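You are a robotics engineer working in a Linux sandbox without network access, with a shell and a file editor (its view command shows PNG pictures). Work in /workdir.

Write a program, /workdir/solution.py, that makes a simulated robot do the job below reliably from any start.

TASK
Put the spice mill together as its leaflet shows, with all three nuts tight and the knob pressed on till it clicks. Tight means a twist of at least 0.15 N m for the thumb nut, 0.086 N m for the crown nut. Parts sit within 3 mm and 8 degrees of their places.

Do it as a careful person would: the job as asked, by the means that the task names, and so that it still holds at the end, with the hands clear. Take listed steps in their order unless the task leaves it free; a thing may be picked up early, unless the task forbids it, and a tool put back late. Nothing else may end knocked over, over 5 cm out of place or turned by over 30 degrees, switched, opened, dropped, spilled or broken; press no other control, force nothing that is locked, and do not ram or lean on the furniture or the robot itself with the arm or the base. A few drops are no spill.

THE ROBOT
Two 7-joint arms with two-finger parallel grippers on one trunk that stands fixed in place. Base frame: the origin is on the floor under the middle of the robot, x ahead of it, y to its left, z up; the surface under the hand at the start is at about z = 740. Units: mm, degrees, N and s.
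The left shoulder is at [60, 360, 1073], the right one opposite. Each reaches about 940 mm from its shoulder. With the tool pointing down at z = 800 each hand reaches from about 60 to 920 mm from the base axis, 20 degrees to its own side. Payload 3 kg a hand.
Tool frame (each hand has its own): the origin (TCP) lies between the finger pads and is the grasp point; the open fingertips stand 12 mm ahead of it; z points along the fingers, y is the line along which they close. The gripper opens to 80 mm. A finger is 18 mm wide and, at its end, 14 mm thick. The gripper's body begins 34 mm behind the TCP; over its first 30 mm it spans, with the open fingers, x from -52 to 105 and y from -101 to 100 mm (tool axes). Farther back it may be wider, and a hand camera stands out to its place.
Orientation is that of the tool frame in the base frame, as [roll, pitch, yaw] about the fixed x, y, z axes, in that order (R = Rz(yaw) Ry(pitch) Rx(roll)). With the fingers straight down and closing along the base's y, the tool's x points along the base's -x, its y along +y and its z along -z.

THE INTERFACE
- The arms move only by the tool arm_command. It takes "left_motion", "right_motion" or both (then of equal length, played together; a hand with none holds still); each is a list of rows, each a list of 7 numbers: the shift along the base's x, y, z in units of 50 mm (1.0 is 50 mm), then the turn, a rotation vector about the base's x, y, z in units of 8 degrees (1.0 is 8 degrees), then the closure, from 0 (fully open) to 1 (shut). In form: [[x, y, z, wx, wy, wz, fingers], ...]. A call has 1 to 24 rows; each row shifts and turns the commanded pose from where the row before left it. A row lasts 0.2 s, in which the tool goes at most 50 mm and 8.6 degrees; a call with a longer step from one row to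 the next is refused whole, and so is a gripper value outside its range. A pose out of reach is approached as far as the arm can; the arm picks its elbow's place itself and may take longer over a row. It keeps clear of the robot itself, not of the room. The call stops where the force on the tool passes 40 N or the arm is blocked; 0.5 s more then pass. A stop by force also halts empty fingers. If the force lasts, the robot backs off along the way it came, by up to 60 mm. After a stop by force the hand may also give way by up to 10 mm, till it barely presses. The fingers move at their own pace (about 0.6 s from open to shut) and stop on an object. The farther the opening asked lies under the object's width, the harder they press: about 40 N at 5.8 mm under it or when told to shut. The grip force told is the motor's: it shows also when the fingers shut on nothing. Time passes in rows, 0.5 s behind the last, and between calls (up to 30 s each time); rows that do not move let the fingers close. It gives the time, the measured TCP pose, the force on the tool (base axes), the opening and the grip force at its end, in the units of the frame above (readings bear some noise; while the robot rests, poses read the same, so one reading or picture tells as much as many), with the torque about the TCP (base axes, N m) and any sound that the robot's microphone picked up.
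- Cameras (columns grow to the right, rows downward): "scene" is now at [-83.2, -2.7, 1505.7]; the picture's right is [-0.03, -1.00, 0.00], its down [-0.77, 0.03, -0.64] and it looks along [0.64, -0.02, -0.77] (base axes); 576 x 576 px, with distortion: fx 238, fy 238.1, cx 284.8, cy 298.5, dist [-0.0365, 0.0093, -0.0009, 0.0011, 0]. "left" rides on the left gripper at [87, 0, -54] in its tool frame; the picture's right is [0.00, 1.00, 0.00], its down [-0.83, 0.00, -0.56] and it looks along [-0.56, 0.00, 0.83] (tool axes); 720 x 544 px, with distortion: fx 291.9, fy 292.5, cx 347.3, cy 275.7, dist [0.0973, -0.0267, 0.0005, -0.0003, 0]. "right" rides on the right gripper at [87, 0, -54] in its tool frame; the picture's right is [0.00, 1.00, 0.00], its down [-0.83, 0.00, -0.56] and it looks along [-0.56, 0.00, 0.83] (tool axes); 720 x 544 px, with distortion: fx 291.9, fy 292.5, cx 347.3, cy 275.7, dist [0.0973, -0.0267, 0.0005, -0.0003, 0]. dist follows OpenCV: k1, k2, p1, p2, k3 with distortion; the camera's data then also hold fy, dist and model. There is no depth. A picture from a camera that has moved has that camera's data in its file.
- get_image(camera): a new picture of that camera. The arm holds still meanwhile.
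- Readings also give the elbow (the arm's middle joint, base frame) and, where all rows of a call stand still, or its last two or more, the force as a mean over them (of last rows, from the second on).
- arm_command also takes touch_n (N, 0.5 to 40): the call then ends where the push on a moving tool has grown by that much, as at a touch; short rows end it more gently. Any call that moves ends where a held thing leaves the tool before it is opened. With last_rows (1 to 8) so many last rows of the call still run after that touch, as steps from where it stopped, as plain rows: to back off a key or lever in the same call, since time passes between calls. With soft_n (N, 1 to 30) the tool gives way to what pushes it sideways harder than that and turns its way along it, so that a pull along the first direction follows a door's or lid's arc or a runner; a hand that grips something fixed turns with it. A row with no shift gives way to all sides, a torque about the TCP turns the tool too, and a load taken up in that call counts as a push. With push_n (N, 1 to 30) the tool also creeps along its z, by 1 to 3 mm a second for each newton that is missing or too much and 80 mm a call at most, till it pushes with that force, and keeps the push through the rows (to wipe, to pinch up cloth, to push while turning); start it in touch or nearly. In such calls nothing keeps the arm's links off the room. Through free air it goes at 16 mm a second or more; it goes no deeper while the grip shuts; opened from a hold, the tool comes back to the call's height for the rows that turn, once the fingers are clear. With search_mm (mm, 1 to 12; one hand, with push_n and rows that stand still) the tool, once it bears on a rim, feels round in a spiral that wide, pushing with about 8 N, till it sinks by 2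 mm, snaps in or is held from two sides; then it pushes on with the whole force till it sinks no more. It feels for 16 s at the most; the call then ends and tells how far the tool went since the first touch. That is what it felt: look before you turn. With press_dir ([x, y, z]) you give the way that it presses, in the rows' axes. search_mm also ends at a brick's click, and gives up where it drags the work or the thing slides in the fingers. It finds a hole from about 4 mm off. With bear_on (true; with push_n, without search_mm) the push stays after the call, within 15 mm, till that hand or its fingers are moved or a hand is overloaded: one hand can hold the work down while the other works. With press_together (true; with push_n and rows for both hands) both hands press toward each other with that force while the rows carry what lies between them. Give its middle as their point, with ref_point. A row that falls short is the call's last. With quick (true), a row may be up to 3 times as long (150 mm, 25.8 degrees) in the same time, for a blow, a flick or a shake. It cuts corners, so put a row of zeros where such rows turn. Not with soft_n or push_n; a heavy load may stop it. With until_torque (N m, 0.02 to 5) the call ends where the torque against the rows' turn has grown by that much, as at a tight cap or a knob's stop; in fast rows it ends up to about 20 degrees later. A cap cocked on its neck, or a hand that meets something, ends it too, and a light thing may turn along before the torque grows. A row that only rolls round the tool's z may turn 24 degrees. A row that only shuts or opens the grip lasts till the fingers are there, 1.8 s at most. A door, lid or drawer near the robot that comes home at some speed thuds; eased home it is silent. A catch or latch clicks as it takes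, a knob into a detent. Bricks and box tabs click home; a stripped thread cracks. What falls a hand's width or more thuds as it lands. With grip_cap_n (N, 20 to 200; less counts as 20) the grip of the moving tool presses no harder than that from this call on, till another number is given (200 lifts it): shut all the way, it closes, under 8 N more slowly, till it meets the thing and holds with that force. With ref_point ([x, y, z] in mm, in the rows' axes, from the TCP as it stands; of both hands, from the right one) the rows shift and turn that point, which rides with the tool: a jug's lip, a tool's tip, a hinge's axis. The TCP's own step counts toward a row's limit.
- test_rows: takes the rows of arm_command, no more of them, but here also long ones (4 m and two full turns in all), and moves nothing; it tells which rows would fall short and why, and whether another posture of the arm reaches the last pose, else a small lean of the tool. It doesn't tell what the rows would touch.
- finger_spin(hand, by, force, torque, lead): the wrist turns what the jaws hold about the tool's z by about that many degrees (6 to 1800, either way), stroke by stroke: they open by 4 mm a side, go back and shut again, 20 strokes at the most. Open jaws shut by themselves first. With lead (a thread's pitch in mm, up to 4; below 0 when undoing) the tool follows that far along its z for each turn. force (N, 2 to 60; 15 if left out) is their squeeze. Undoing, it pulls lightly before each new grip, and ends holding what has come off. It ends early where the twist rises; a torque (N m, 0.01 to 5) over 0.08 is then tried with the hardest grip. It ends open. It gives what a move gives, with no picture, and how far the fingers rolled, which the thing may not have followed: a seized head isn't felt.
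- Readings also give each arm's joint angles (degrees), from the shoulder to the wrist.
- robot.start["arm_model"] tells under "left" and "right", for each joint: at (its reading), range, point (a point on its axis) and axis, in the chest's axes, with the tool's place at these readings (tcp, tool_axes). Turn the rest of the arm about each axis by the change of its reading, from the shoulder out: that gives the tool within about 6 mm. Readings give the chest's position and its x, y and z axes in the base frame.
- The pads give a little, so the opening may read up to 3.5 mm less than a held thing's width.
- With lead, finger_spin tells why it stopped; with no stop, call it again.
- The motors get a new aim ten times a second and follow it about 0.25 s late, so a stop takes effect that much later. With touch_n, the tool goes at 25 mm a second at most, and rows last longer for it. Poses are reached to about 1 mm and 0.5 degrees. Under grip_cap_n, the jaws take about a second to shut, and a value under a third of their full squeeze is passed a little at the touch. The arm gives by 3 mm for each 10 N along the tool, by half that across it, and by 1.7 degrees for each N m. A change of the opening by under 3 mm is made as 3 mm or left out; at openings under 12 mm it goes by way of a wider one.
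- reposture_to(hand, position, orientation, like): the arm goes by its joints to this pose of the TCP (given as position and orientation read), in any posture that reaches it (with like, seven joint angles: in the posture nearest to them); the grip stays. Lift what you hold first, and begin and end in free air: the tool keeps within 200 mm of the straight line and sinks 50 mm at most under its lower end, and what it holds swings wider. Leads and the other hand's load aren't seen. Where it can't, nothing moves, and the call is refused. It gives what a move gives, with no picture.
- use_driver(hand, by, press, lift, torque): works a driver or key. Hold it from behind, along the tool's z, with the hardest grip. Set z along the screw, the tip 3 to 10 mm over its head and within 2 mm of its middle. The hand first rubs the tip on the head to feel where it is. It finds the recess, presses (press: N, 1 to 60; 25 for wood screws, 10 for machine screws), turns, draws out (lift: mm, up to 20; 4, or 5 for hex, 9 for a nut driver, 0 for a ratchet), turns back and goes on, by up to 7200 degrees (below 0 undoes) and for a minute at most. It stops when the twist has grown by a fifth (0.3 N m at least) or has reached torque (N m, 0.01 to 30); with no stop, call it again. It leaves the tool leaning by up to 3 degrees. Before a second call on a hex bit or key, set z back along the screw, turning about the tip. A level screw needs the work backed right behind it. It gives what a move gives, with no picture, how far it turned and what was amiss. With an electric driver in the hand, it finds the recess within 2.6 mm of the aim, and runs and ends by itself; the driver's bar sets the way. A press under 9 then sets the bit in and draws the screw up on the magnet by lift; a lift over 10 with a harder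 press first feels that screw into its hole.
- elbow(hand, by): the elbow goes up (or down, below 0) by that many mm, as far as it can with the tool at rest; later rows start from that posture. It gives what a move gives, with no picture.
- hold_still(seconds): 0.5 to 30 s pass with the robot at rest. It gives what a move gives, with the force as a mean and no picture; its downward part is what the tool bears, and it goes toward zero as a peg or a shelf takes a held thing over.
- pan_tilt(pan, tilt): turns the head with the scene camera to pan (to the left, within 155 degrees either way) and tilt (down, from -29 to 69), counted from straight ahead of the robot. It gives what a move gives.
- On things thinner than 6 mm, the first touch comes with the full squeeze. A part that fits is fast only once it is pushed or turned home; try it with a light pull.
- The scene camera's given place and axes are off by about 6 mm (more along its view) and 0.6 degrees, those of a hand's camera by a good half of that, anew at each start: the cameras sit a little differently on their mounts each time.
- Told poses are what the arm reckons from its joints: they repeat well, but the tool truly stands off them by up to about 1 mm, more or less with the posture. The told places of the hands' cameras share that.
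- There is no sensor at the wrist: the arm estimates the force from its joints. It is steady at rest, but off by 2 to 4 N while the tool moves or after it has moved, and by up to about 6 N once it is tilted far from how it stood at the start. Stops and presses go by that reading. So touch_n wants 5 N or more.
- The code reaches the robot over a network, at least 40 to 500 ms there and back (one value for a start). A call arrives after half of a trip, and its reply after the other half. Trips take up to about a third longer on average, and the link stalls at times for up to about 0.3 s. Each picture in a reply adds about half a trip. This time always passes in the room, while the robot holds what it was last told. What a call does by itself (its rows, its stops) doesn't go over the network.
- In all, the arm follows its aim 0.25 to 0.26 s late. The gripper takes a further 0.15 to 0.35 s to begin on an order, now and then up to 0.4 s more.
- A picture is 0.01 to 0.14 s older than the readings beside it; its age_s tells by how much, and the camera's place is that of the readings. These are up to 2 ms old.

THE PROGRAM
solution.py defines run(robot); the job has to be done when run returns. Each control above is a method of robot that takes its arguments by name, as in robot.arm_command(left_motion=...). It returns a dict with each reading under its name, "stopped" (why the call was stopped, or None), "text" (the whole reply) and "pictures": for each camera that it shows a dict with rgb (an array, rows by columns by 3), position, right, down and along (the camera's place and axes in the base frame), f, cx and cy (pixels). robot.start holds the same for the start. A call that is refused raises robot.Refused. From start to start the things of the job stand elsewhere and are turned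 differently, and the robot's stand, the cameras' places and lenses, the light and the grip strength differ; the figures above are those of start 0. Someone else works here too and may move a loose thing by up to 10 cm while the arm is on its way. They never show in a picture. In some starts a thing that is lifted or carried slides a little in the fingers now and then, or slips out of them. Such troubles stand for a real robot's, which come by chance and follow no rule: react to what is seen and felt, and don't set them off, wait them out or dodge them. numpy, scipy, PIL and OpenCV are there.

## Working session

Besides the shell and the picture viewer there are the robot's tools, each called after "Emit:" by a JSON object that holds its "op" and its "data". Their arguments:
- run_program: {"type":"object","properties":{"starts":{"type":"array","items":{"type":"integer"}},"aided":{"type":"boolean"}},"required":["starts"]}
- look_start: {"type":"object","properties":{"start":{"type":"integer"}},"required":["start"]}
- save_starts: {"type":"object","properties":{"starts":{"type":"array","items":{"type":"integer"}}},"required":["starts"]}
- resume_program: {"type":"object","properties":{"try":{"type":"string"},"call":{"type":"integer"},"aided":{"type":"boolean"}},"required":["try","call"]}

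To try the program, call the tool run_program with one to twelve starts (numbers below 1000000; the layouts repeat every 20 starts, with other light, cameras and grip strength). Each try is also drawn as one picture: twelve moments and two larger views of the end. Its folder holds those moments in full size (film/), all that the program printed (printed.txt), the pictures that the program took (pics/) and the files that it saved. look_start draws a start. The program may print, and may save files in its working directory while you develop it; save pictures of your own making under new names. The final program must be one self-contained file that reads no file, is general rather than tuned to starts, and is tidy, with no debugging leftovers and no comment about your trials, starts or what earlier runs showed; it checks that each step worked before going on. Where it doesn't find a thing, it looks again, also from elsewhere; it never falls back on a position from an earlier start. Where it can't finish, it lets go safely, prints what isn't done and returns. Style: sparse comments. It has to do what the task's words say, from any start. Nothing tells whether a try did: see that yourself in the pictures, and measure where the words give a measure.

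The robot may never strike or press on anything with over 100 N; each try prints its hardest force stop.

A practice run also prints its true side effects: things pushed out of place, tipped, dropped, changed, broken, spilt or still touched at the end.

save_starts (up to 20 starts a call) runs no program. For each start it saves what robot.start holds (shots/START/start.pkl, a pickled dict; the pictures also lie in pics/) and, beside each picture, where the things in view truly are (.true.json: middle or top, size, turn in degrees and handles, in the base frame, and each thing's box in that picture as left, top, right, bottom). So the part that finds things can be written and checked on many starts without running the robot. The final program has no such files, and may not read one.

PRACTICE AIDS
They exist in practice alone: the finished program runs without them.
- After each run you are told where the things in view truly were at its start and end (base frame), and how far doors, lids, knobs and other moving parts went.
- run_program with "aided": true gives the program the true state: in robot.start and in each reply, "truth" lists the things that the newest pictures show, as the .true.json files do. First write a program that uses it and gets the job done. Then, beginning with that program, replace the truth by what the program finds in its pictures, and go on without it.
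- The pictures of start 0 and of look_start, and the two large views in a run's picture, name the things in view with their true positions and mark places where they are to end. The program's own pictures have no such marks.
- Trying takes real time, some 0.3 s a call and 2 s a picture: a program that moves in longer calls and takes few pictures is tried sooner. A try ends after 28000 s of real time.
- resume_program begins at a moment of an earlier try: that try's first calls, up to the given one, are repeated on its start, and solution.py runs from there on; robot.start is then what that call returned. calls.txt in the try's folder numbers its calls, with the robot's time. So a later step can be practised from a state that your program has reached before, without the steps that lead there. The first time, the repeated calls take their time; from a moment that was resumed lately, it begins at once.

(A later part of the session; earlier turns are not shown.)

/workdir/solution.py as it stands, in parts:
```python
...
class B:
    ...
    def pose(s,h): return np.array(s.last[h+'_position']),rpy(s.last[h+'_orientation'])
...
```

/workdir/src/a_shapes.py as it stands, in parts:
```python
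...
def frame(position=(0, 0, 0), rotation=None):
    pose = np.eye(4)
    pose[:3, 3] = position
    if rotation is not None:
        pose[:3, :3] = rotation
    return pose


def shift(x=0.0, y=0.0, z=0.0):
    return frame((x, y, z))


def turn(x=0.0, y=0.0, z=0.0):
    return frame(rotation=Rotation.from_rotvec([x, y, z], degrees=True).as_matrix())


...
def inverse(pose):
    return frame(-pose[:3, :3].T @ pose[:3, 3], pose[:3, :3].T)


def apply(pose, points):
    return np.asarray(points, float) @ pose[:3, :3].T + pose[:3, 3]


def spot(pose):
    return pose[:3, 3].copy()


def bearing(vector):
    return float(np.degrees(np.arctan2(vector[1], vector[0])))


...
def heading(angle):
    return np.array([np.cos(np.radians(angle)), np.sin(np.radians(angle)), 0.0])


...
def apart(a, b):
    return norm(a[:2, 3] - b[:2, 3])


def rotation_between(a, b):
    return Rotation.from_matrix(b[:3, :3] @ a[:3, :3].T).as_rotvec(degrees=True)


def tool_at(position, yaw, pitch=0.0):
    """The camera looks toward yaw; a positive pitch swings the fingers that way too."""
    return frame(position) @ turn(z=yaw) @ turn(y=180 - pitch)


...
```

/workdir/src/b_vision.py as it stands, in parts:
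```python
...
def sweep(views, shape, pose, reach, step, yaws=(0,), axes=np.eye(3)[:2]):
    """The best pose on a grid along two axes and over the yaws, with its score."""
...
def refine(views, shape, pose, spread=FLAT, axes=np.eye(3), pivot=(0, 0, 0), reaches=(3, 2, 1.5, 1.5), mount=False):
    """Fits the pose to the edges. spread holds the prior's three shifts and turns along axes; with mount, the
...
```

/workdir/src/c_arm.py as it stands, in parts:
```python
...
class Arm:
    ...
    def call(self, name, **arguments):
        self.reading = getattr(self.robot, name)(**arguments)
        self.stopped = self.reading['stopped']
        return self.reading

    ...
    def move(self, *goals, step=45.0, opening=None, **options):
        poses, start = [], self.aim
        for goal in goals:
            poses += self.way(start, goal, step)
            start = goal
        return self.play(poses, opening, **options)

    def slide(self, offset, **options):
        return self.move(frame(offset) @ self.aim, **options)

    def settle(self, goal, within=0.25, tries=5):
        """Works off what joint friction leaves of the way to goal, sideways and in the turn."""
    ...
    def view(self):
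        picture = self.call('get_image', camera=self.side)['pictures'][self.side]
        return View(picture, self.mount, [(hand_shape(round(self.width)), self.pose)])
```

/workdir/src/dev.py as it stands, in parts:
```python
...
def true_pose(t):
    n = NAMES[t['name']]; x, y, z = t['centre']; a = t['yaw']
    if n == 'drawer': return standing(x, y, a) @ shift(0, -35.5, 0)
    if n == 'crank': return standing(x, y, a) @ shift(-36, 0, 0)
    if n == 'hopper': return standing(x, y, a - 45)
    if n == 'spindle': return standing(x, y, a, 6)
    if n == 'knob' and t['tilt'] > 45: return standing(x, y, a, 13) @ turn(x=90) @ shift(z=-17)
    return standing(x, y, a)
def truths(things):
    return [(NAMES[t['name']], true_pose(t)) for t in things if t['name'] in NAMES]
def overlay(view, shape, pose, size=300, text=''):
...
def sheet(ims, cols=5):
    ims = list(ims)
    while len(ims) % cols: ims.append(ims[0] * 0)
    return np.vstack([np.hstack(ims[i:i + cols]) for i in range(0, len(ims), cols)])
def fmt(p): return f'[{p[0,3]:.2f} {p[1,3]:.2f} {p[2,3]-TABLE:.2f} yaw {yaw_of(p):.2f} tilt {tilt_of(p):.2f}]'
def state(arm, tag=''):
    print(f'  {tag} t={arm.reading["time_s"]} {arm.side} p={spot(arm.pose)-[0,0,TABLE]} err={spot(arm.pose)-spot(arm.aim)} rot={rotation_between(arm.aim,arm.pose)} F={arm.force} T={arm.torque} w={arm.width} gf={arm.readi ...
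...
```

View /workdir/pics/a.png

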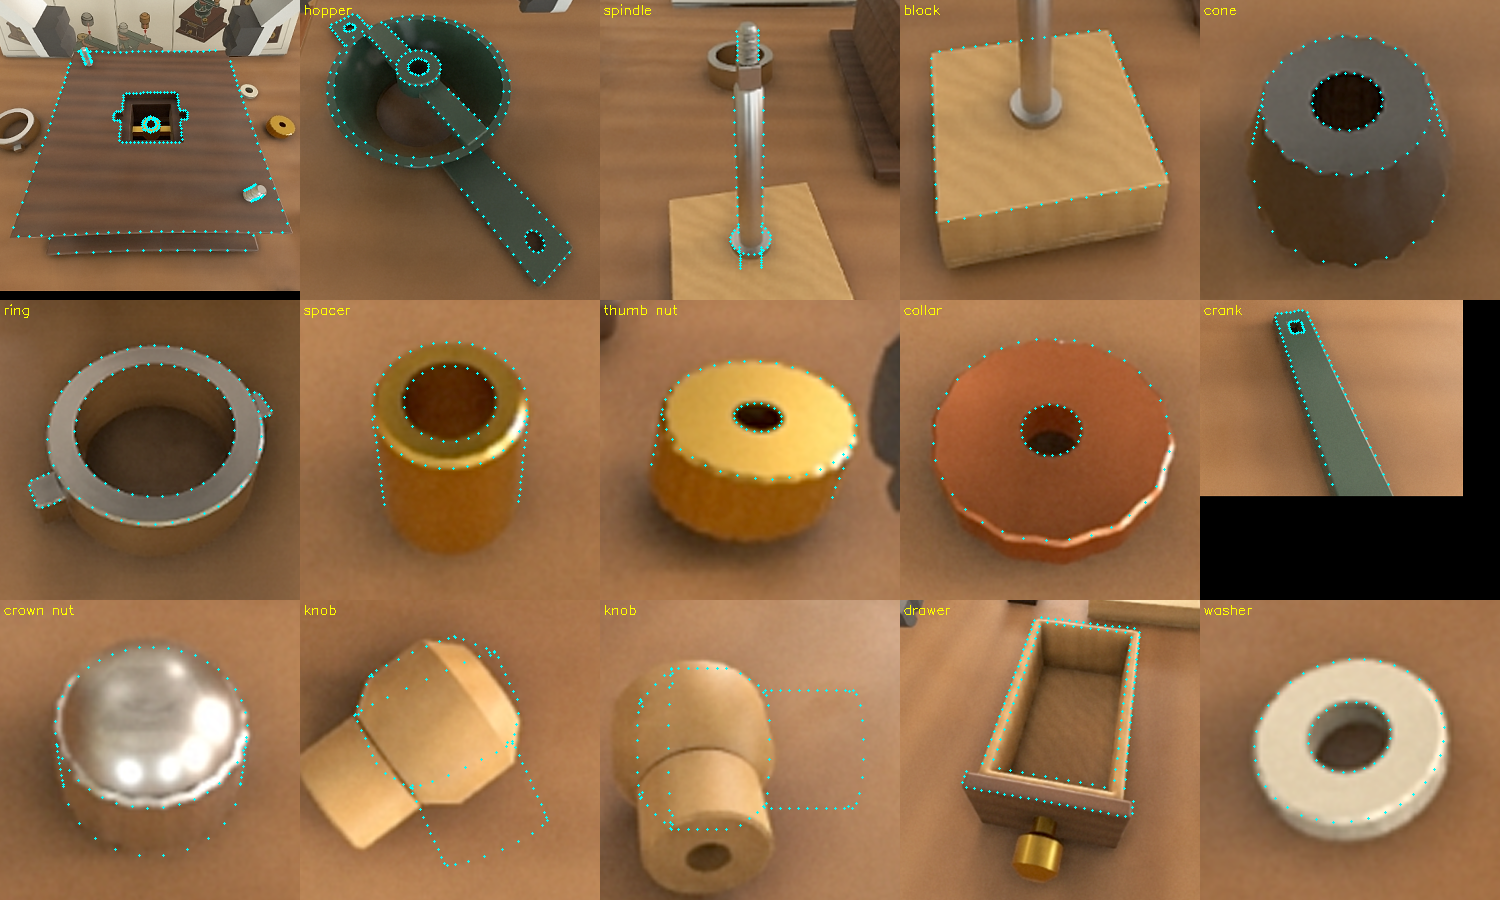

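```bash
cd /workdir; sed -i "s/standing(x, y, a, 13) @ turn(x=90) @ shift(z=-17)/standing(x, y, a, 13) @ turn(y=-90) @ shift(z=-17)/" src/dev.py
cat > build.sh <<'E'
#!/bin/bash
cd /workdir; cat src/[a-z]_*.py ${1:+src/dev.py} "$@" > solution.py; python3 -m py_compile solution.py
E
chmod +x build.sh
cat > src/exlib.py <<'E'
IMS = []
def show(view, name, pose, text=''):
    IMS.append(overlay(view, SHAPES[name], pose, text=f'{len(IMS)} {name} {text}')); cv2.imwrite('sheet.png', sheet(IMS))
def P(x, y, z): return np.array([x, y, TABLE + z])
def park(arm):
    arm.move(frame([0, 0, max(0, TABLE + 230 - arm.aim[2, 3])]) @ arm.aim, tool_at([420, 430 * arm.sign, 1030], 0))
def over(arm, goal, z=215):
    a, b = arm.aim.copy(), goal.copy(); a[2, 3] = max(a[2, 3], TABLE + z); b[2, 3] = max(b[2, 3], TABLE + z)
    arm.move(a, b, goal)
def calib(arm, box):
    az = bearing(spot(box) - arm.shoulder); c = spot(box); views = []
    for yaw, pitch, back, side, z in ((-60, 0, 0, 0, 175), (60, 0, 0, 0, 175), (0, 0, 110, 90, 150), (0, -25, 60, -90, 200)):
        goal = tool_at(c - back * heading(az) + side * heading(az + 90) + z * UP, az + yaw, pitch)
        (over if not views else Arm.move)(arm, goal); views.append(arm.view())
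    box, s = refine(views, SHAPES['box'], box, (20, 20, .7, .01, .01, 20), mount=True, reaches=(14, 10, 7, 5, 3, 2, 1.5, 1.5))
    arm.mount = inverse(views[0].told) @ views[0].pose
    print('calib', arm.side, fmt(box), round(s, 2), spot(arm.mount), rotation_between(np.eye(4), arm.mount))
    for v in views: print('    ', fmt(refine([v], SHAPES['box'], box, (20, 20, 5, .01, .01, 20))[0]))
    show(views[2], 'box', box)
    return box
def look2(arm, name, pose, yaw, z, turns=(70, 0), at=(0, 0, 0), hiders=(), zs=1.):
    views = []
    for d in turns:
        c = apply(pose, at); goal = tool_at([c[0], c[1], TABLE + z], yaw + d)
        (over if apart(arm.aim, goal) > 40 else Arm.move)(arm, goal); v = arm.view(); v.hiders += hiders; views.append(v)
    p, sc = sweep(views, SHAPES[name], pose, 5, 1.)
    p, s = refine(views, SHAPES[name], p, (20, 20, zs, .01, .01, 20))
    print('look', name, fmt(p), 'was', fmt(pose), round(sc, 2), round(s, 2)); show(views[-1], name, p)
    return p
def inhand(arm, name, grip, spread=(3, .3, 3, .5, 4, 2), pivot=(0, 0, 0), text=''):
    v = arm.view(); p, s = refine([v], SHAPES[name], arm.pose @ grip, spread, arm.pose[:3, :3], pivot, reaches=(6, 4, 3, 2, 1.5, 1.5))
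    g = inverse(arm.pose) @ p
    print('  inhand', name, text, spot(g) - spot(grip), rotation_between(grip, g), round(s, 2)); show(v, name, p, 'held ' + text)
    return g
def setup(robot, path=None):
    arms = Arm(robot, 'left'), Arm(robot, 'right'); T = {}
    if path:
        ms, T, ops = pickle.load(open(path, 'rb'))
        for a, m, o in zip(arms, ms, ops): a.mount = m; a.opening = o
    else:
        for n, p in truths(robot.start['truth']): T[n if n not in T else n + '2'] = p
    return arms[0], arms[1], T
def save(L, R, T, name):
    pickle.dump(([L.mount, R.mount], T, [L.opening, R.opening]), open(name + '.pkl', 'wb')); print('CHECKPOINT', name, max(L.reading['time_s'], R.reading['time_s']))
E
cat > src/ex4.py <<'E'
def run(robot):
    L, R, T = setup(robot)
    park(R); T['box'] = calib(L, T['box']); park(L); box = calib(R, T['box'])
    save(L, R, T, 'c1')
    a = R
    # box grip on the right wall
    g = tool_at(apply(box, (49.5, 0, 71.5 + 12)), 0) ; g = box @ tool_at([49.5, 0, 83.5], 90)
    a.grip(70); over(a, shift(z=30) @ g); a.settle(shift(z=30) @ g)
    a.move(g, touch_n=8); state(a, 'down'); a.grip(0); state(a, 'shut')
    grip = inverse(a.pose) @ box
    for z in (3, 5, 12):
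        a.slide([0, 0, z], step=5); state(a, 'lift')
    g2 = inhand(a, 'box', grip, (3, 3, 3, 5, 5, 5), (49.5, 0, 74))
    a.move(shift(-10, 0, 0) @ a.aim @ turn(z=40), step=15); state(a, 'turned')
    a.move(shift(10, 0, 0) @ a.aim @ turn(z=-40), step=15); state(a, 'back')
    g2 = inhand(a, 'box', grip, (3, 3, 3, 5, 5, 5), (49.5, 0, 74))
    a.move(shift(z=-19.5) @ a.aim, step=5); state(a, 'down'); a.grip(70); a.slide([0, 0, 60])
    box = look2(a, 'box', box, 20, 170)
E
./build.sh src/exlib.py src/ex4.py
```

```text
(no output)
```

Emit:
{"op": "run_program", "data": {"starts": [1], "aided": true}}

```text
start 1: the program crashed; ended at 6 s after 3 calls; force stops 0; side effects: none; picture: runs/006_start1/film.png
truly, at the start (base frame, mm): spice mill box middle [659.0, 31.0, 788.0], turned -90.0 degrees; mill drawer middle [722.0, -292.0, 760.0], turned 179.0 degrees; mill spindle middle [516.0, 177.0, 798.0], turned -80.0 degrees; cone burr middle [418.0, 260.0, 750.0], turned -86.0 degrees; ring burr middle [688.0, 185.0, 748.0], turned -155.0 degrees; brass spacer middle [472.0, -27.0, 750.0], turned -97.0 degrees; mill hopper middle [698.0, 337.0, 761.0], turned -98.0 degrees; nylon washer middle [744.0, -98.0, 742.0], turned 147.0 degrees; copper collar middle [427.0, -102.0, 744.0], turned -162.0 degrees; mill crank middle [559.0, -123.0, 750.0], turned -176.0 degrees; thumb nut middle [538.0, -68.0, 747.0], turned 145.0 degrees; thumb nut middle [686.0, -113.0, 747.0], turned 161.0 degrees; crown nut middle [643.0, -163.0, 749.0], turned 8.0 degrees; crank knob middle [623.0, -283.0, 753.0], turned 119.0 degrees; spindle block middle [516.0, 177.0, 751.0], turned -80.0 degrees; spice mill leaflet middle [909.0, 40.0, 873.0], turned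 -90.0 degrees
truly, at the end (base frame, mm): spice mill box middle [659.0, 31.0, 788.0], turned -90.0 degrees; mill drawer middle [722.0, -292.0, 760.0], turned 179.0 degrees; mill spindle middle [516.0, 177.0, 798.0], turned -80.0 degrees; cone burr middle [418.0, 260.0, 750.0], turned -86.0 degrees; ring burr middle [688.0, 185.0, 748.0], turned -155.0 degrees; brass spacer middle [472.0, -27.0, 750.0], turned -97.0 degrees; mill hopper middle [698.0, 337.0, 761.0], turned -98.0 degrees; nylon washer middle [744.0, -98.0, 742.0], turned 147.0 degrees; copper collar middle [427.0, -102.0, 744.0], turned -162.0 degrees; mill crank middle [559.0, -123.0, 750.0], turned -176.0 degrees; thumb nut middle [538.0, -68.0, 747.0], turned 145.0 degrees; thumb nut middle [686.0, -113.0, 747.0], turned 161.0 degrees; crown nut middle [643.0, -163.0, 749.0], turned 8.0 degrees; crank knob middle [623.0, -283.0, 753.0], turned 119.0 degrees; spice mill leaflet middle [909.0, 40.0, 873.0], turned -90.0 degrees; spindle block middle [516.0, 177.0, 751.0], turned -80.0 degrees
Traceback (most recent call last):
  File "solution.py", line 621, in run
    park(R); T['box'] = calib(L, T['box']); park(L); box = calib(R, T['box'])
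                        ~~~~~^^^^^^^^^^^^^
  File "solution.py", line 588, in calib
    (over if not views else Arm.move)(arm, goal); views.append(arm.view())
                                                               ~~~~~~~~^^
  File "solution.py", line 539, in view
    return View(picture, self.mount, [(hand_shape(round(self.width)), self.pose)])
                                                        ^^^^^^^^^^
  File "solution.py", line 455, in width
    return float(self.reading[self.side + '_grip_width'])
                 ~~~~~~~~~~~~^^^^^^^^^^^^^^^^^^^^^^^^^^^
KeyError: 'left_grip_width'
```

```bash
cd /workdir; python3 - <<'E'
s=open('src/c_arm.py').read()
s=s.replace("""        picture = self.call('get_image', camera=self.side)['pictures'][self.side]
        return""","""        picture = self.robot.get_image(camera=self.side)['pictures'][self.side]
        return""")
open('src/c_arm.py','w').write(s)
E
./build.sh src/exlib.py src/ex4.py
```

```text
(no output)
```

Emit:
{"op": "run_program", "data": {"starts": [1], "aided": true}}

```text
start 1: the program ran to its end; ended at 66 s after 43 calls; force stops 0; side effects: none; picture: runs/007_start1/film.png
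truly, at the start (base frame, mm): spice mill box middle [659.0, 31.0, 788.0], turned -90.0 degrees; mill drawer middle [722.0, -292.0, 760.0], turned 179.0 degrees; mill spindle middle [516.0, 177.0, 798.0], turned -80.0 degrees; cone burr middle [418.0, 260.0, 750.0], turned -86.0 degrees; ring burr middle [688.0, 185.0, 748.0], turned -155.0 degrees; brass spacer middle [472.0, -27.0, 750.0], turned -97.0 degrees; mill hopper middle [698.0, 337.0, 761.0], turned -98.0 degrees; nylon washer middle [744.0, -98.0, 742.0], turned 147.0 degrees; copper collar middle [427.0, -102.0, 744.0], turned -162.0 degrees; mill crank middle [559.0, -123.0, 750.0], turned -176.0 degrees; thumb nut middle [538.0, -68.0, 747.0], turned 145.0 degrees; thumb nut middle [686.0, -113.0, 747.0], turned 161.0 degrees; crown nut middle [643.0, -163.0, 749.0], turned 8.0 degrees; crank knob middle [623.0, -283.0, 753.0], turned 119.0 degrees; spindle block middle [516.0, 177.0, 751.0], turned -80.0 degrees; spice mill leaflet middle [909.0, 40.0, 873.0], turned -90.0 degrees
truly, at the end (base frame, mm): spice mill box middle [660.0, 29.0, 788.0], turned -90.0 degrees; mill drawer middle [722.0, -292.0, 760.0], turned 179.0 degrees; mill spindle middle [516.0, 177.0, 798.0], turned -80.0 degrees; cone burr middle [418.0, 260.0, 750.0], turned -86.0 degrees; ring burr middle [688.0, 185.0, 748.0], turned -155.0 degrees; brass spacer middle [472.0, -27.0, 750.0], turned -97.0 degrees; mill hopper middle [698.0, 337.0, 761.0], turned -98.0 degrees; nylon washer middle [744.0, -98.0, 742.0], turned 147.0 degrees; copper collar middle [427.0, -102.0, 744.0], turned -162.0 degrees; mill crank middle [559.0, -123.0, 750.0], turned -176.0 degrees; thumb nut middle [538.0, -68.0, 747.0], turned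 145.0 degrees; thumb nut middle [686.0, -113.0, 747.0], turned 161.0 degrees; crown nut middle [643.0, -163.0, 749.0], turned 8.0 degrees; crank knob middle [623.0, -283.0, 753.0], turned 119.0 degrees; spice mill leaflet middle [909.0, 40.0, 873.0], turned -90.0 degrees; spindle block middle [516.0, 177.0, 751.0], turned -80.0 degrees
calib left [658.04 31.74 -0.39 yaw -89.91 tilt 0.00] 0.83 [-1.85  3.09 -2.55] [-0.1   0.05  0.34]
     [658.07 31.67 -0.72 yaw -89.87 tilt 0.00]
     [658.00 31.77 -0.40 yaw -89.94 tilt 0.00]
     [658.68 30.42 -0.91 yaw -89.61 tilt 0.00]
     [658.01 31.71 -0.12 yaw -89.90 tilt 0.00]
calib right [657.96 31.83 -0.68 yaw -89.76 tilt 0.00] 0.85 [-0.21  1.99  6.07] [-0.04  0.26 -0.14]
     [658.02 31.77 -1.15 yaw -89.69 tilt 0.00]
     [657.95 31.87 -0.77 yaw -89.79 tilt 0.00]
     [658.16 31.76 -0.78 yaw -89.81 tilt 0.00]
     [657.94 32.16 -0.69 yaw -89.73 tilt 0.00]
CHECKPOINT c1 31.3
  down t=43.6 right p=[657.4 -17.2  84.3] err=[-0.76  0.47  1.48] rot=[-0.    0.1   0.06] F=[-0.6  1.   0.9] T=[-0.06 -0.03  0.11] w=70.0 gf=0.0 stop=None []
  shut t=46.2 right p=[657.3 -17.7  84.1] err=[-0.86 -0.03  1.28] rot=[-0.    0.2   0.06] F=[-1.   0.2 -0.2] T=[ 0.3  -0.02  0.21] w=52.9 gf=30.1 stop=None []
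  lift t=47.0 right p=[657.1 -17.8  83.9] err=[-1.06 -0.13 -1.92] rot=[-0.    0.2  -0.04] F=[-0.5  0.8 -5.8] T=[ 0.19 -0.1   0.13] w=52.9 gf=30.1 stop=None []
  lift t=47.9 right p=[657.6 -18.1  87.8] err=[-0.56 -0.43 -3.02] rot=[-0.5   0.39  0.26] F=[ -2.2   1.8 -10.1] T=[-0.35  0.07  0.04] w=53.0 gf=29.7 stop=None []
  lift t=49.7 right p=[657.9 -16.9 103.7] err=[0. 0. 0.] rot=[0. 0. 0.] F=[-0.7 -1.6  0.5] T=[ 0.28 -0.05  0.04] w=0.0 gf=22.9 stop=stopped in row 3 (right hand): the held thing left the tool; the commanded pose is now the measured one []
  inhand box  [-0.23 -1.07 -1.29] [ 0.42 -0.98 -0.2 ] 0.23
  turned t=51.8 right p=[648.1 -17.5 103.4] err=[ 0.2 -0.6 -0.3] rot=[ 0.15 -0.03 -0.2 ] F=[ 1.  -0.7 -1.7] T=[0.25 0.16 0.  ] w=0.0 gf=23.3 stop=None []
  back t=53.4 right p=[657.3 -17.  103.8] err=[-0.6 -0.1  0.1] rot=[-0.   0.1  0. ] F=[-1.5 -0.2 -0.1] T=[ 0.07 -0.06 -0.13] w=0.0 gf=23.6 stop=None []
  inhand box  [-1.29 -1.99 -0.89] [ 0.75 -1.3  -0.02] 0.23
  down t=55.2 right p=[657.8 -17.4  89.8] err=[-0.1 -0.5  5.6] rot=[-0.   0.1  0. ] F=[-5.3 -3.1  9.3] T=[0.12 0.12 0.11] w=0.0 gf=23.4 stop=None []
look box [659.51 29.41 -0.90 yaw -89.64 tilt 0.00] was [657.96 31.83 -0.68 yaw -89.76 tilt 0.00] 0.57 0.88
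```

```bash
cd /workdir; cat $(ls -d runs/*|tail -1)/printed.txt
```

```text
calib left [658.04 31.74 -0.39 yaw -89.91 tilt 0.00] 0.83 [-1.85  3.09 -2.55] [-0.1   0.05  0.34]
     [658.07 31.67 -0.72 yaw -89.87 tilt 0.00]
     [658.00 31.77 -0.40 yaw -89.94 tilt 0.00]
     [658.68 30.42 -0.91 yaw -89.61 tilt 0.00]
     [658.01 31.71 -0.12 yaw -89.90 tilt 0.00]
calib right [657.96 31.83 -0.68 yaw -89.76 tilt 0.00] 0.85 [-0.21  1.99  6.07] [-0.04  0.26 -0.14]
     [658.02 31.77 -1.15 yaw -89.69 tilt 0.00]
     [657.95 31.87 -0.77 yaw -89.79 tilt 0.00]
     [658.16 31.76 -0.78 yaw -89.81 tilt 0.00]
     [657.94 32.16 -0.69 yaw -89.73 tilt 0.00]
CHECKPOINT c1 31.3
  down t=43.6 right p=[657.4 -17.2  84.3] err=[-0.76  0.47  1.48] rot=[-0.    0.1   0.06] F=[-0.6  1.   0.9] T=[-0.06 -0.03  0.11] w=70.0 gf=0.0 stop=None []
  shut t=46.2 right p=[657.3 -17.7  84.1] err=[-0.86 -0.03  1.28] rot=[-0.    0.2   0.06] F=[-1.   0.2 -0.2] T=[ 0.3  -0.02  0.21] w=52.9 gf=30.1 stop=None []
  lift t=47.0 right p=[657.1 -17.8  83.9] err=[-1.06 -0.13 -1.92] rot=[-0.    0.2  -0.04] F=[-0.5  0.8 -5.8] T=[ 0.19 -0.1   0.13] w=52.9 gf=30.1 stop=None []
  lift t=47.9 right p=[657.6 -18.1  87.8] err=[-0.56 -0.43 -3.02] rot=[-0.5   0.39  0.26] F=[ -2.2   1.8 -10.1] T=[-0.35  0.07  0.04] w=53.0 gf=29.7 stop=None []
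  lift t=49.7 right p=[657.9 -16.9 103.7] err=[0. 0. 0.] rot=[0. 0. 0.] F=[-0.7 -1.6  0.5] T=[ 0.28 -0.05  0.04] w=0.0 gf=22.9 stop=stopped in row 3 (right hand): the held thing left the tool; the commanded pose is now the measured one []
  inhand box  [-0.23 -1.07 -1.29] [ 0.42 -0.98 -0.2 ] 0.23
  turned t=51.8 right p=[648.1 -17.5 103.4] err=[ 0.2 -0.6 -0.3] rot=[ 0.15 -0.03 -0.2 ] F=[ 1.  -0.7 -1.7] T=[0.25 0.16 0.  ] w=0.0 gf=23.3 stop=None []
  back t=53.4 right p=[657.3 -17.  103.8] err=[-0.6 -0.1  0.1] rot=[-0.   0.1  0. ] F=[-1.5 -0.2 -0.1] T=[ 0.07 -0.06 -0.13] w=0.0 gf=23.6 stop=None []
  inhand box  [-1.29 -1.99 -0.89] [ 0.75 -1.3  -0.02] 0.23
  down t=55.2 right p=[657.8 -17.4  89.8] err=[-0.1 -0.5  5.6] rot=[-0.   0.1  0. ] F=[-5.3 -3.1  9.3] T=[0.12 0.12 0.11] w=0.0 gf=23.4 stop=None []
look box [659.51 29.41 -0.90 yaw -89.64 tilt 0.00] was [657.96 31.83 -0.68 yaw -89.76 tilt 0.00] 0.57 0.88
```

```bash
cd /workdir && ls && cat build.sh && wc -l src/* && cat src/a_shapes.py
```

```text
__pycache__
build.sh
f1.py
f2.py
f3.py
fitlib.py
geo.py
lib.py
meas.py
mont.py
p_box.pkl
p_r.pkl
pics
runs
shots
solution.py
src
start0
t1.py
tab.py
#!/bin/bash
cd /workdir; cat src/[a-z]_*.py ${1:+src/dev.py} "$@" > solution.py; python3 -m py_compile solution.py
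  247 src/a_shapes.py
  172 src/b_vision.py
  120 src/c_arm.py
   35 src/dev.py
   11 src/ex1.py
   26 src/ex2.py
   24 src/ex3.py
   18 src/ex4.py
   38 src/ex_base.py
   44 src/exlib.py
  735 total
"""Assembles the spice mill in the order of its leaflet. Units: mm, degrees, N."""
import itertools

import cv2
import numpy as np
from scipy.optimize import linear_sum_assignment
from scipy.spatial.transform import Rotation

TABLE = 740.0
UP = np.array([0.0, 0.0, 1.0])


class Failed(Exception):
    """A step did not work."""


# ---------------------------------------------------------------- poses

def frame(position=(0, 0, 0), rotation=None):
    pose = np.eye(4)
    pose[:3, 3] = position
    if rotation is not None:
        pose[:3, :3] = rotation
    return pose


def shift(x=0.0, y=0.0, z=0.0):
    return frame((x, y, z))


def turn(x=0.0, y=0.0, z=0.0):
    return frame(rotation=Rotation.from_rotvec([x, y, z], degrees=True).as_matrix())


def standing(x, y, yaw=0.0, height=0.0):
    return shift(x, y, TABLE + height) @ turn(z=yaw)


def inverse(pose):
    return frame(-pose[:3, :3].T @ pose[:3, 3], pose[:3, :3].T)


def apply(pose, points):
    return np.asarray(points, float) @ pose[:3, :3].T + pose[:3, 3]


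def spot(pose):
    return pose[:3, 3].copy()


def bearing(vector):
    return float(np.degrees(np.arctan2(vector[1], vector[0])))


def yaw_of(pose):
    return bearing(pose[:3, 0])


def tilt_of(pose):
    return float(np.degrees(np.arccos(np.clip(pose[2, 2], -1, 1))))


def heading(angle):
    return np.array([np.cos(np.radians(angle)), np.sin(np.radians(angle)), 0.0])


def wrap(angle, period=360.0):
    return (angle + period / 2) % period - period / 2


def norm(vector):
    return float(np.linalg.norm(vector))


def apart(a, b):
    return norm(a[:2, 3] - b[:2, 3])


def rotation_between(a, b):
    return Rotation.from_matrix(b[:3, :3] @ a[:3, :3].T).as_rotvec(degrees=True)


def tool_at(position, yaw, pitch=0.0):
    """The camera looks toward yaw; a positive pitch swings the fingers that way too."""
    return frame(position) @ turn(z=yaw) @ turn(y=180 - pitch)


# ---------------------------------------------------------------- shapes

class Block:
    def __init__(self, x0, x1, y0, y1, z0, z1):
        self.low, self.high = np.sort([[x0, y0, z0], [x1, y1, z1]], axis=0).astype(float)

    def distance(self, points):
        out = np.maximum(self.low - points, points - self.high)
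        return np.linalg.norm(np.maximum(out, 0), axis=-1) + np.minimum(out.max(-1), 0)

    def skin(self, step):
        lines = [np.linspace(a, b, int(np.ceil((b - a) / step)) + 1) for a, b in zip(self.low, self.high)]
        points = np.stack(np.meshgrid(*lines), -1).reshape(-1, 3)
        return points[self.distance(points) > -0.01]


class Round:
    def __init__(self, z0, z1, r0, r1=None, at=(0, 0), outline=False):
        self.z0, self.z1, self.r0, self.r1 = z0, z1, r0, r0 if r1 is None else r1
        self.at, self.outline = np.array(at, float), outline

    def distance(self, points):
        z = points[..., 2]
        radial = np.linalg.norm(points[..., :2] - self.at, axis=-1) - np.interp(z, [self.z0, self.z1], [self.r0, self.r1])
        axial = np.maximum(self.z0 - z, z - self.z1)
        return np.hypot(np.maximum(radial, 0), np.maximum(axial, 0)) + np.minimum(np.maximum(radial, axial), 0)

    def skin(self, step):
        shares = np.linspace(0, 1, int(np.ceil((self.z1 - self.z0) / step)) + 1)
        rings = [(self.r0 + (self.r1 - self.r0) * s, self.z0 + (self.z1 - self.z0) * s) for s in shares]
        return np.vstack([circle(r, z, max(6, int(6.3 * r / step)), self.at)[:, :3] for r, z in rings])

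    def silhouette(self, eye):
        away = eye[:2] - self.at
        slope = (self.r1 - self.r0) / (self.z1 - self.z0)
        cosine = (self.r0 + slope * (eye[2] - self.z0)) / max(norm(away), 1e-6)
        if abs(cosine) > 0.95:
            return []
        sides = [heading(bearing(away) + s * np.degrees(np.arccos(cosine)))[:2] for s in (1, -1)]
        count = int(np.clip((self.z1 - self.z0) / 1.5, 3, 14))
        return [line([*(self.at + u * self.r0), self.z0], [*(self.at + u * self.r1), self.z1], count) for u in sides]


def line(a, b, count=10):
    """Edge samples, each a point and its tangent."""
    a, b = np.array(a, float), np.array(b, float)
    shares = (np.arange(count)[:, None] + 0.75) / (count + 0.5)
    return np.hstack([a + (b - a) * shares, np.tile((b - a) / norm(b - a), (count, 1))])


def circle(radius, z, count=32, at=(0, 0)):
    a = np.linspace(0, 2 * np.pi, count, endpoint=False)
    return np.column_stack([at[0] + radius * np.cos(a), at[1] + radius * np.sin(a), z + 0 * a, -np.sin(a), np.cos(a), 0 * a])


def chain(corners, z, step):
    return np.vstack([line([*a, z], [*b, z], max(3, int(norm(np.subtract(a, b)) / step)))
                      for a, b in zip(corners, corners[1:])])


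def rectangle(x0, x1, y0, y1, z, step):
    return chain([(x0, y0), (x1, y0), (x1, y1), (x0, y1), (x0, y0)], z, step)


def both_ends(edges):
    return np.vstack([edges, edges * [-1, -1, 1, -1, -1, 1]])


class Shape:
    """Solids for hiding and collisions, edges for fitting; period is its symmetry about z (0: round)."""

    def __init__(self, solids, edges=(), voids=(), period=0):
        self.solids, self.voids, self.period = solids, voids, period
        self.edges = np.vstack(edges) if len(edges) else np.zeros((0, 6))
        self.skin = np.vstack([s.skin(8) for s in solids])
        self.height = self.skin[:, 2].max()
        self.radius = np.linalg.norm(self.skin[:, :2], axis=1).max()

    def distance(self, points):
        distance = np.min([s.distance(points) for s in self.solids], axis=0)
        for void in self.voids:
            distance = np.maximum(distance, -void.distance(points))
        return distance

    def contour(self, eye):
        sides = [e for s in self.solids if isinstance(s, Round) and s.outline for e in s.silhouette(eye)]
        return np.vstack([self.edges] + sides)


def bored(height, radius, bore, extra=()):
    return Shape([Round(0, height, radius, outline=height > 10)],
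                 [circle(radius - 0.15, height, 36), circle(bore, height, 24), *extra], [Round(-1, height + 1, bore)])


LID = 78.0
BUSH = 64.0
TIP = 152.0
STUDS = ((58.3, -58.3), (-58.3, 58.3))
CRANK_THROW = 72.0

SHAPES = {
    'box': Shape(
        [Block(-85, 85, -85, 85, 0, 8), Block(-69, 69, -69, 69, 8, 70), Block(-76, 76, -76, 76, 70, LID)]
        + [Round(LID, 96, 3, at=s, outline=True) for s in STUDS],
        [rectangle(-76, 76, -76, 76, LID, 6), rectangle(-85, 85, -85, 85, 8, 14),
         both_ends(chain([(-23.1, 4.2), (-23.1, 23.1), (23.1, 23.1), (23.1, 4.2)], LID, 3)),
         both_ends(chain([(23.1, 4.2), (29.2, 4.2), (29.2, -4.2), (23.1, -4.2)], LID, 2)),
         circle(7.5, BUSH, 20), circle(4.5, BUSH, 14)],
        [Block(-23.1, 23.1, -23.1, 23.1, 70, 80), Block(-29.2, 29.2, -4.2, 4.2, 70, 80),
         Block(-17, 17, -17, 17, 60, 72), Block(-30.3, 30.3, -70, 36, 8, 48)], period=180),
    'drawer': Shape(
        [Block(-29, 29, 0, 100, 0, 35), Block(-32, 32, -8, 0, 0, 39.5), Block(-9, 9, -29, -8, 10, 28)],
        [chain([(29, 2), (29, 100), (-29, 100), (-29, 2)], 35, 4), rectangle(-25, 25, 4, 96, 35, 5),
         chain([(32, 0), (32, -8), (-32, -8), (-32, 0)], 39.5, 3)],
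        [Block(-25, 25, 4, 96, 4, 40)], period=360),
    'block': Shape([Block(-30, 30, -30, 30, 0, 22)], [rectangle(-30, 30, -30, 30, 22, 4)], period=90),
    'spindle': Shape(
        [Round(0, 16, 4.2, outline=True), Round(16, 18, 7.5), Round(18, 84, 4.5, outline=True),
         Block(-3.2, 3.2, -3.2, 3.2, 84, 92), Round(92, 103, 2.9, outline=True)],
        [circle(7.5, 18, 24)], period=90),
    'cone': Shape([Round(0, 6, 14.9), Round(6, 20, 14.9, 11.5, outline=True)],
                  [circle(11.5, 20, 36), circle(4.75, 20, 24), circle(14.9, 0, 20)], [Round(-1, 21, 4.75)]),
    'ring': Shape(
        [Round(0, 16, 22.3), Block(-28.1, 28.1, -3.55, 3.55, 0, 8)],
        [circle(22.2, 16, 44), circle(16.65, 16, 36),
         both_ends(chain([(22.5, 3.55), (28.1, 3.55), (28.1, -3.55), (22.5, -3.55)], 7.8, 1.2))],
        [Round(-1, 17, 16.65)], period=180),
    'spacer': bored(20, 8, 4.7),
    'hopper': Shape(
        [Round(0, 3, 34), Round(3, 34, 26, 43.6), Block(-93.4, 93.4, -10.9, 10.9, 0, 3.4),
         Block(-40, 40, -6, 6, 30, 36), Round(30, 42, 10.5)],
        [circle(43.6, 34.2, 44), circle(40.5, 34.2, 36), circle(10.5, 41.8, 24), circle(4.85, 41.8, 20),
         both_ends(chain([(46, 10.9), (93.4, 10.9), (93.4, -10.9), (46, -10.9)], 3.4, 3.5)),
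         both_ends(circle(3.9, 3.4, 12, (82.5, 0))),
         both_ends(line((13, 6, 36), (38, 6, 36), 7)), both_ends(line((13, -6, 36), (38, -6, 36), 7))],
        [Round(3, 34.1, 23, 40.5)], period=180),
    'thumb nut': Shape([Round(0, 4, 6), Round(4, 14, 12.4, outline=True)], [circle(12.3, 14, 36), circle(3, 14, 20)]),
    'washer': bored(5, 11, 4.7),
    'collar': bored(8, 18.8, 4.75),
    'crank': Shape(
        [Block(-10, 82, -9, 9, 0, 8), Round(8, 20, 3, at=(CRANK_THROW, 0), outline=True)],
        [rectangle(-10, 82, -9, 9, 7.8, 2.5), rectangle(-3.5, 3.5, -3.5, 3.5, 8, 1.4)], period=360),
    'crown nut': Shape([Round(0, 12, 11.4, outline=True), Round(12, 16, 10.5, 8.5), Round(16, 19, 8.5, 3)],
                       [circle(11.3, 12, 40), circle(11.4, 0, 24)]),
    'knob': Shape(
        [Round(0, 14, 9.5, outline=True), Round(14, 19, 9.5, 13, outline=True),
         Round(19, 29, 13, outline=True), Round(29, 34, 13, 8, outline=True)],
        [circle(9.5, 0, 20), circle(9.5, 14, 20), circle(13, 29, 24), circle(8, 34, 20)]),
}


def hand_shape(width):
    """The gripper in its tool frame: z runs along the fingers."""
    w = width / 2
    fingers = [b for s in (1, -1) for b in (
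        Block(-9, 9, s * w, s * (w + 14), -5, 12), Block(-9.5, 9.5, s * (w + 9), s * (w + 21), -15, -5),
        Block(-10.5, 10.5, s * (w + 12), s * (w + 27), -34, -15))]
    return Shape(fingers + [
        Block(-21, 21, -101, 101, -105, -34), Block(-53, -21, -17, 17, -82, -43), Block(21, 75, -6, 6, -97, -70),
        Block(73, 110, -16, 16, -84, -47), Round(-250, -105, 47)])
```

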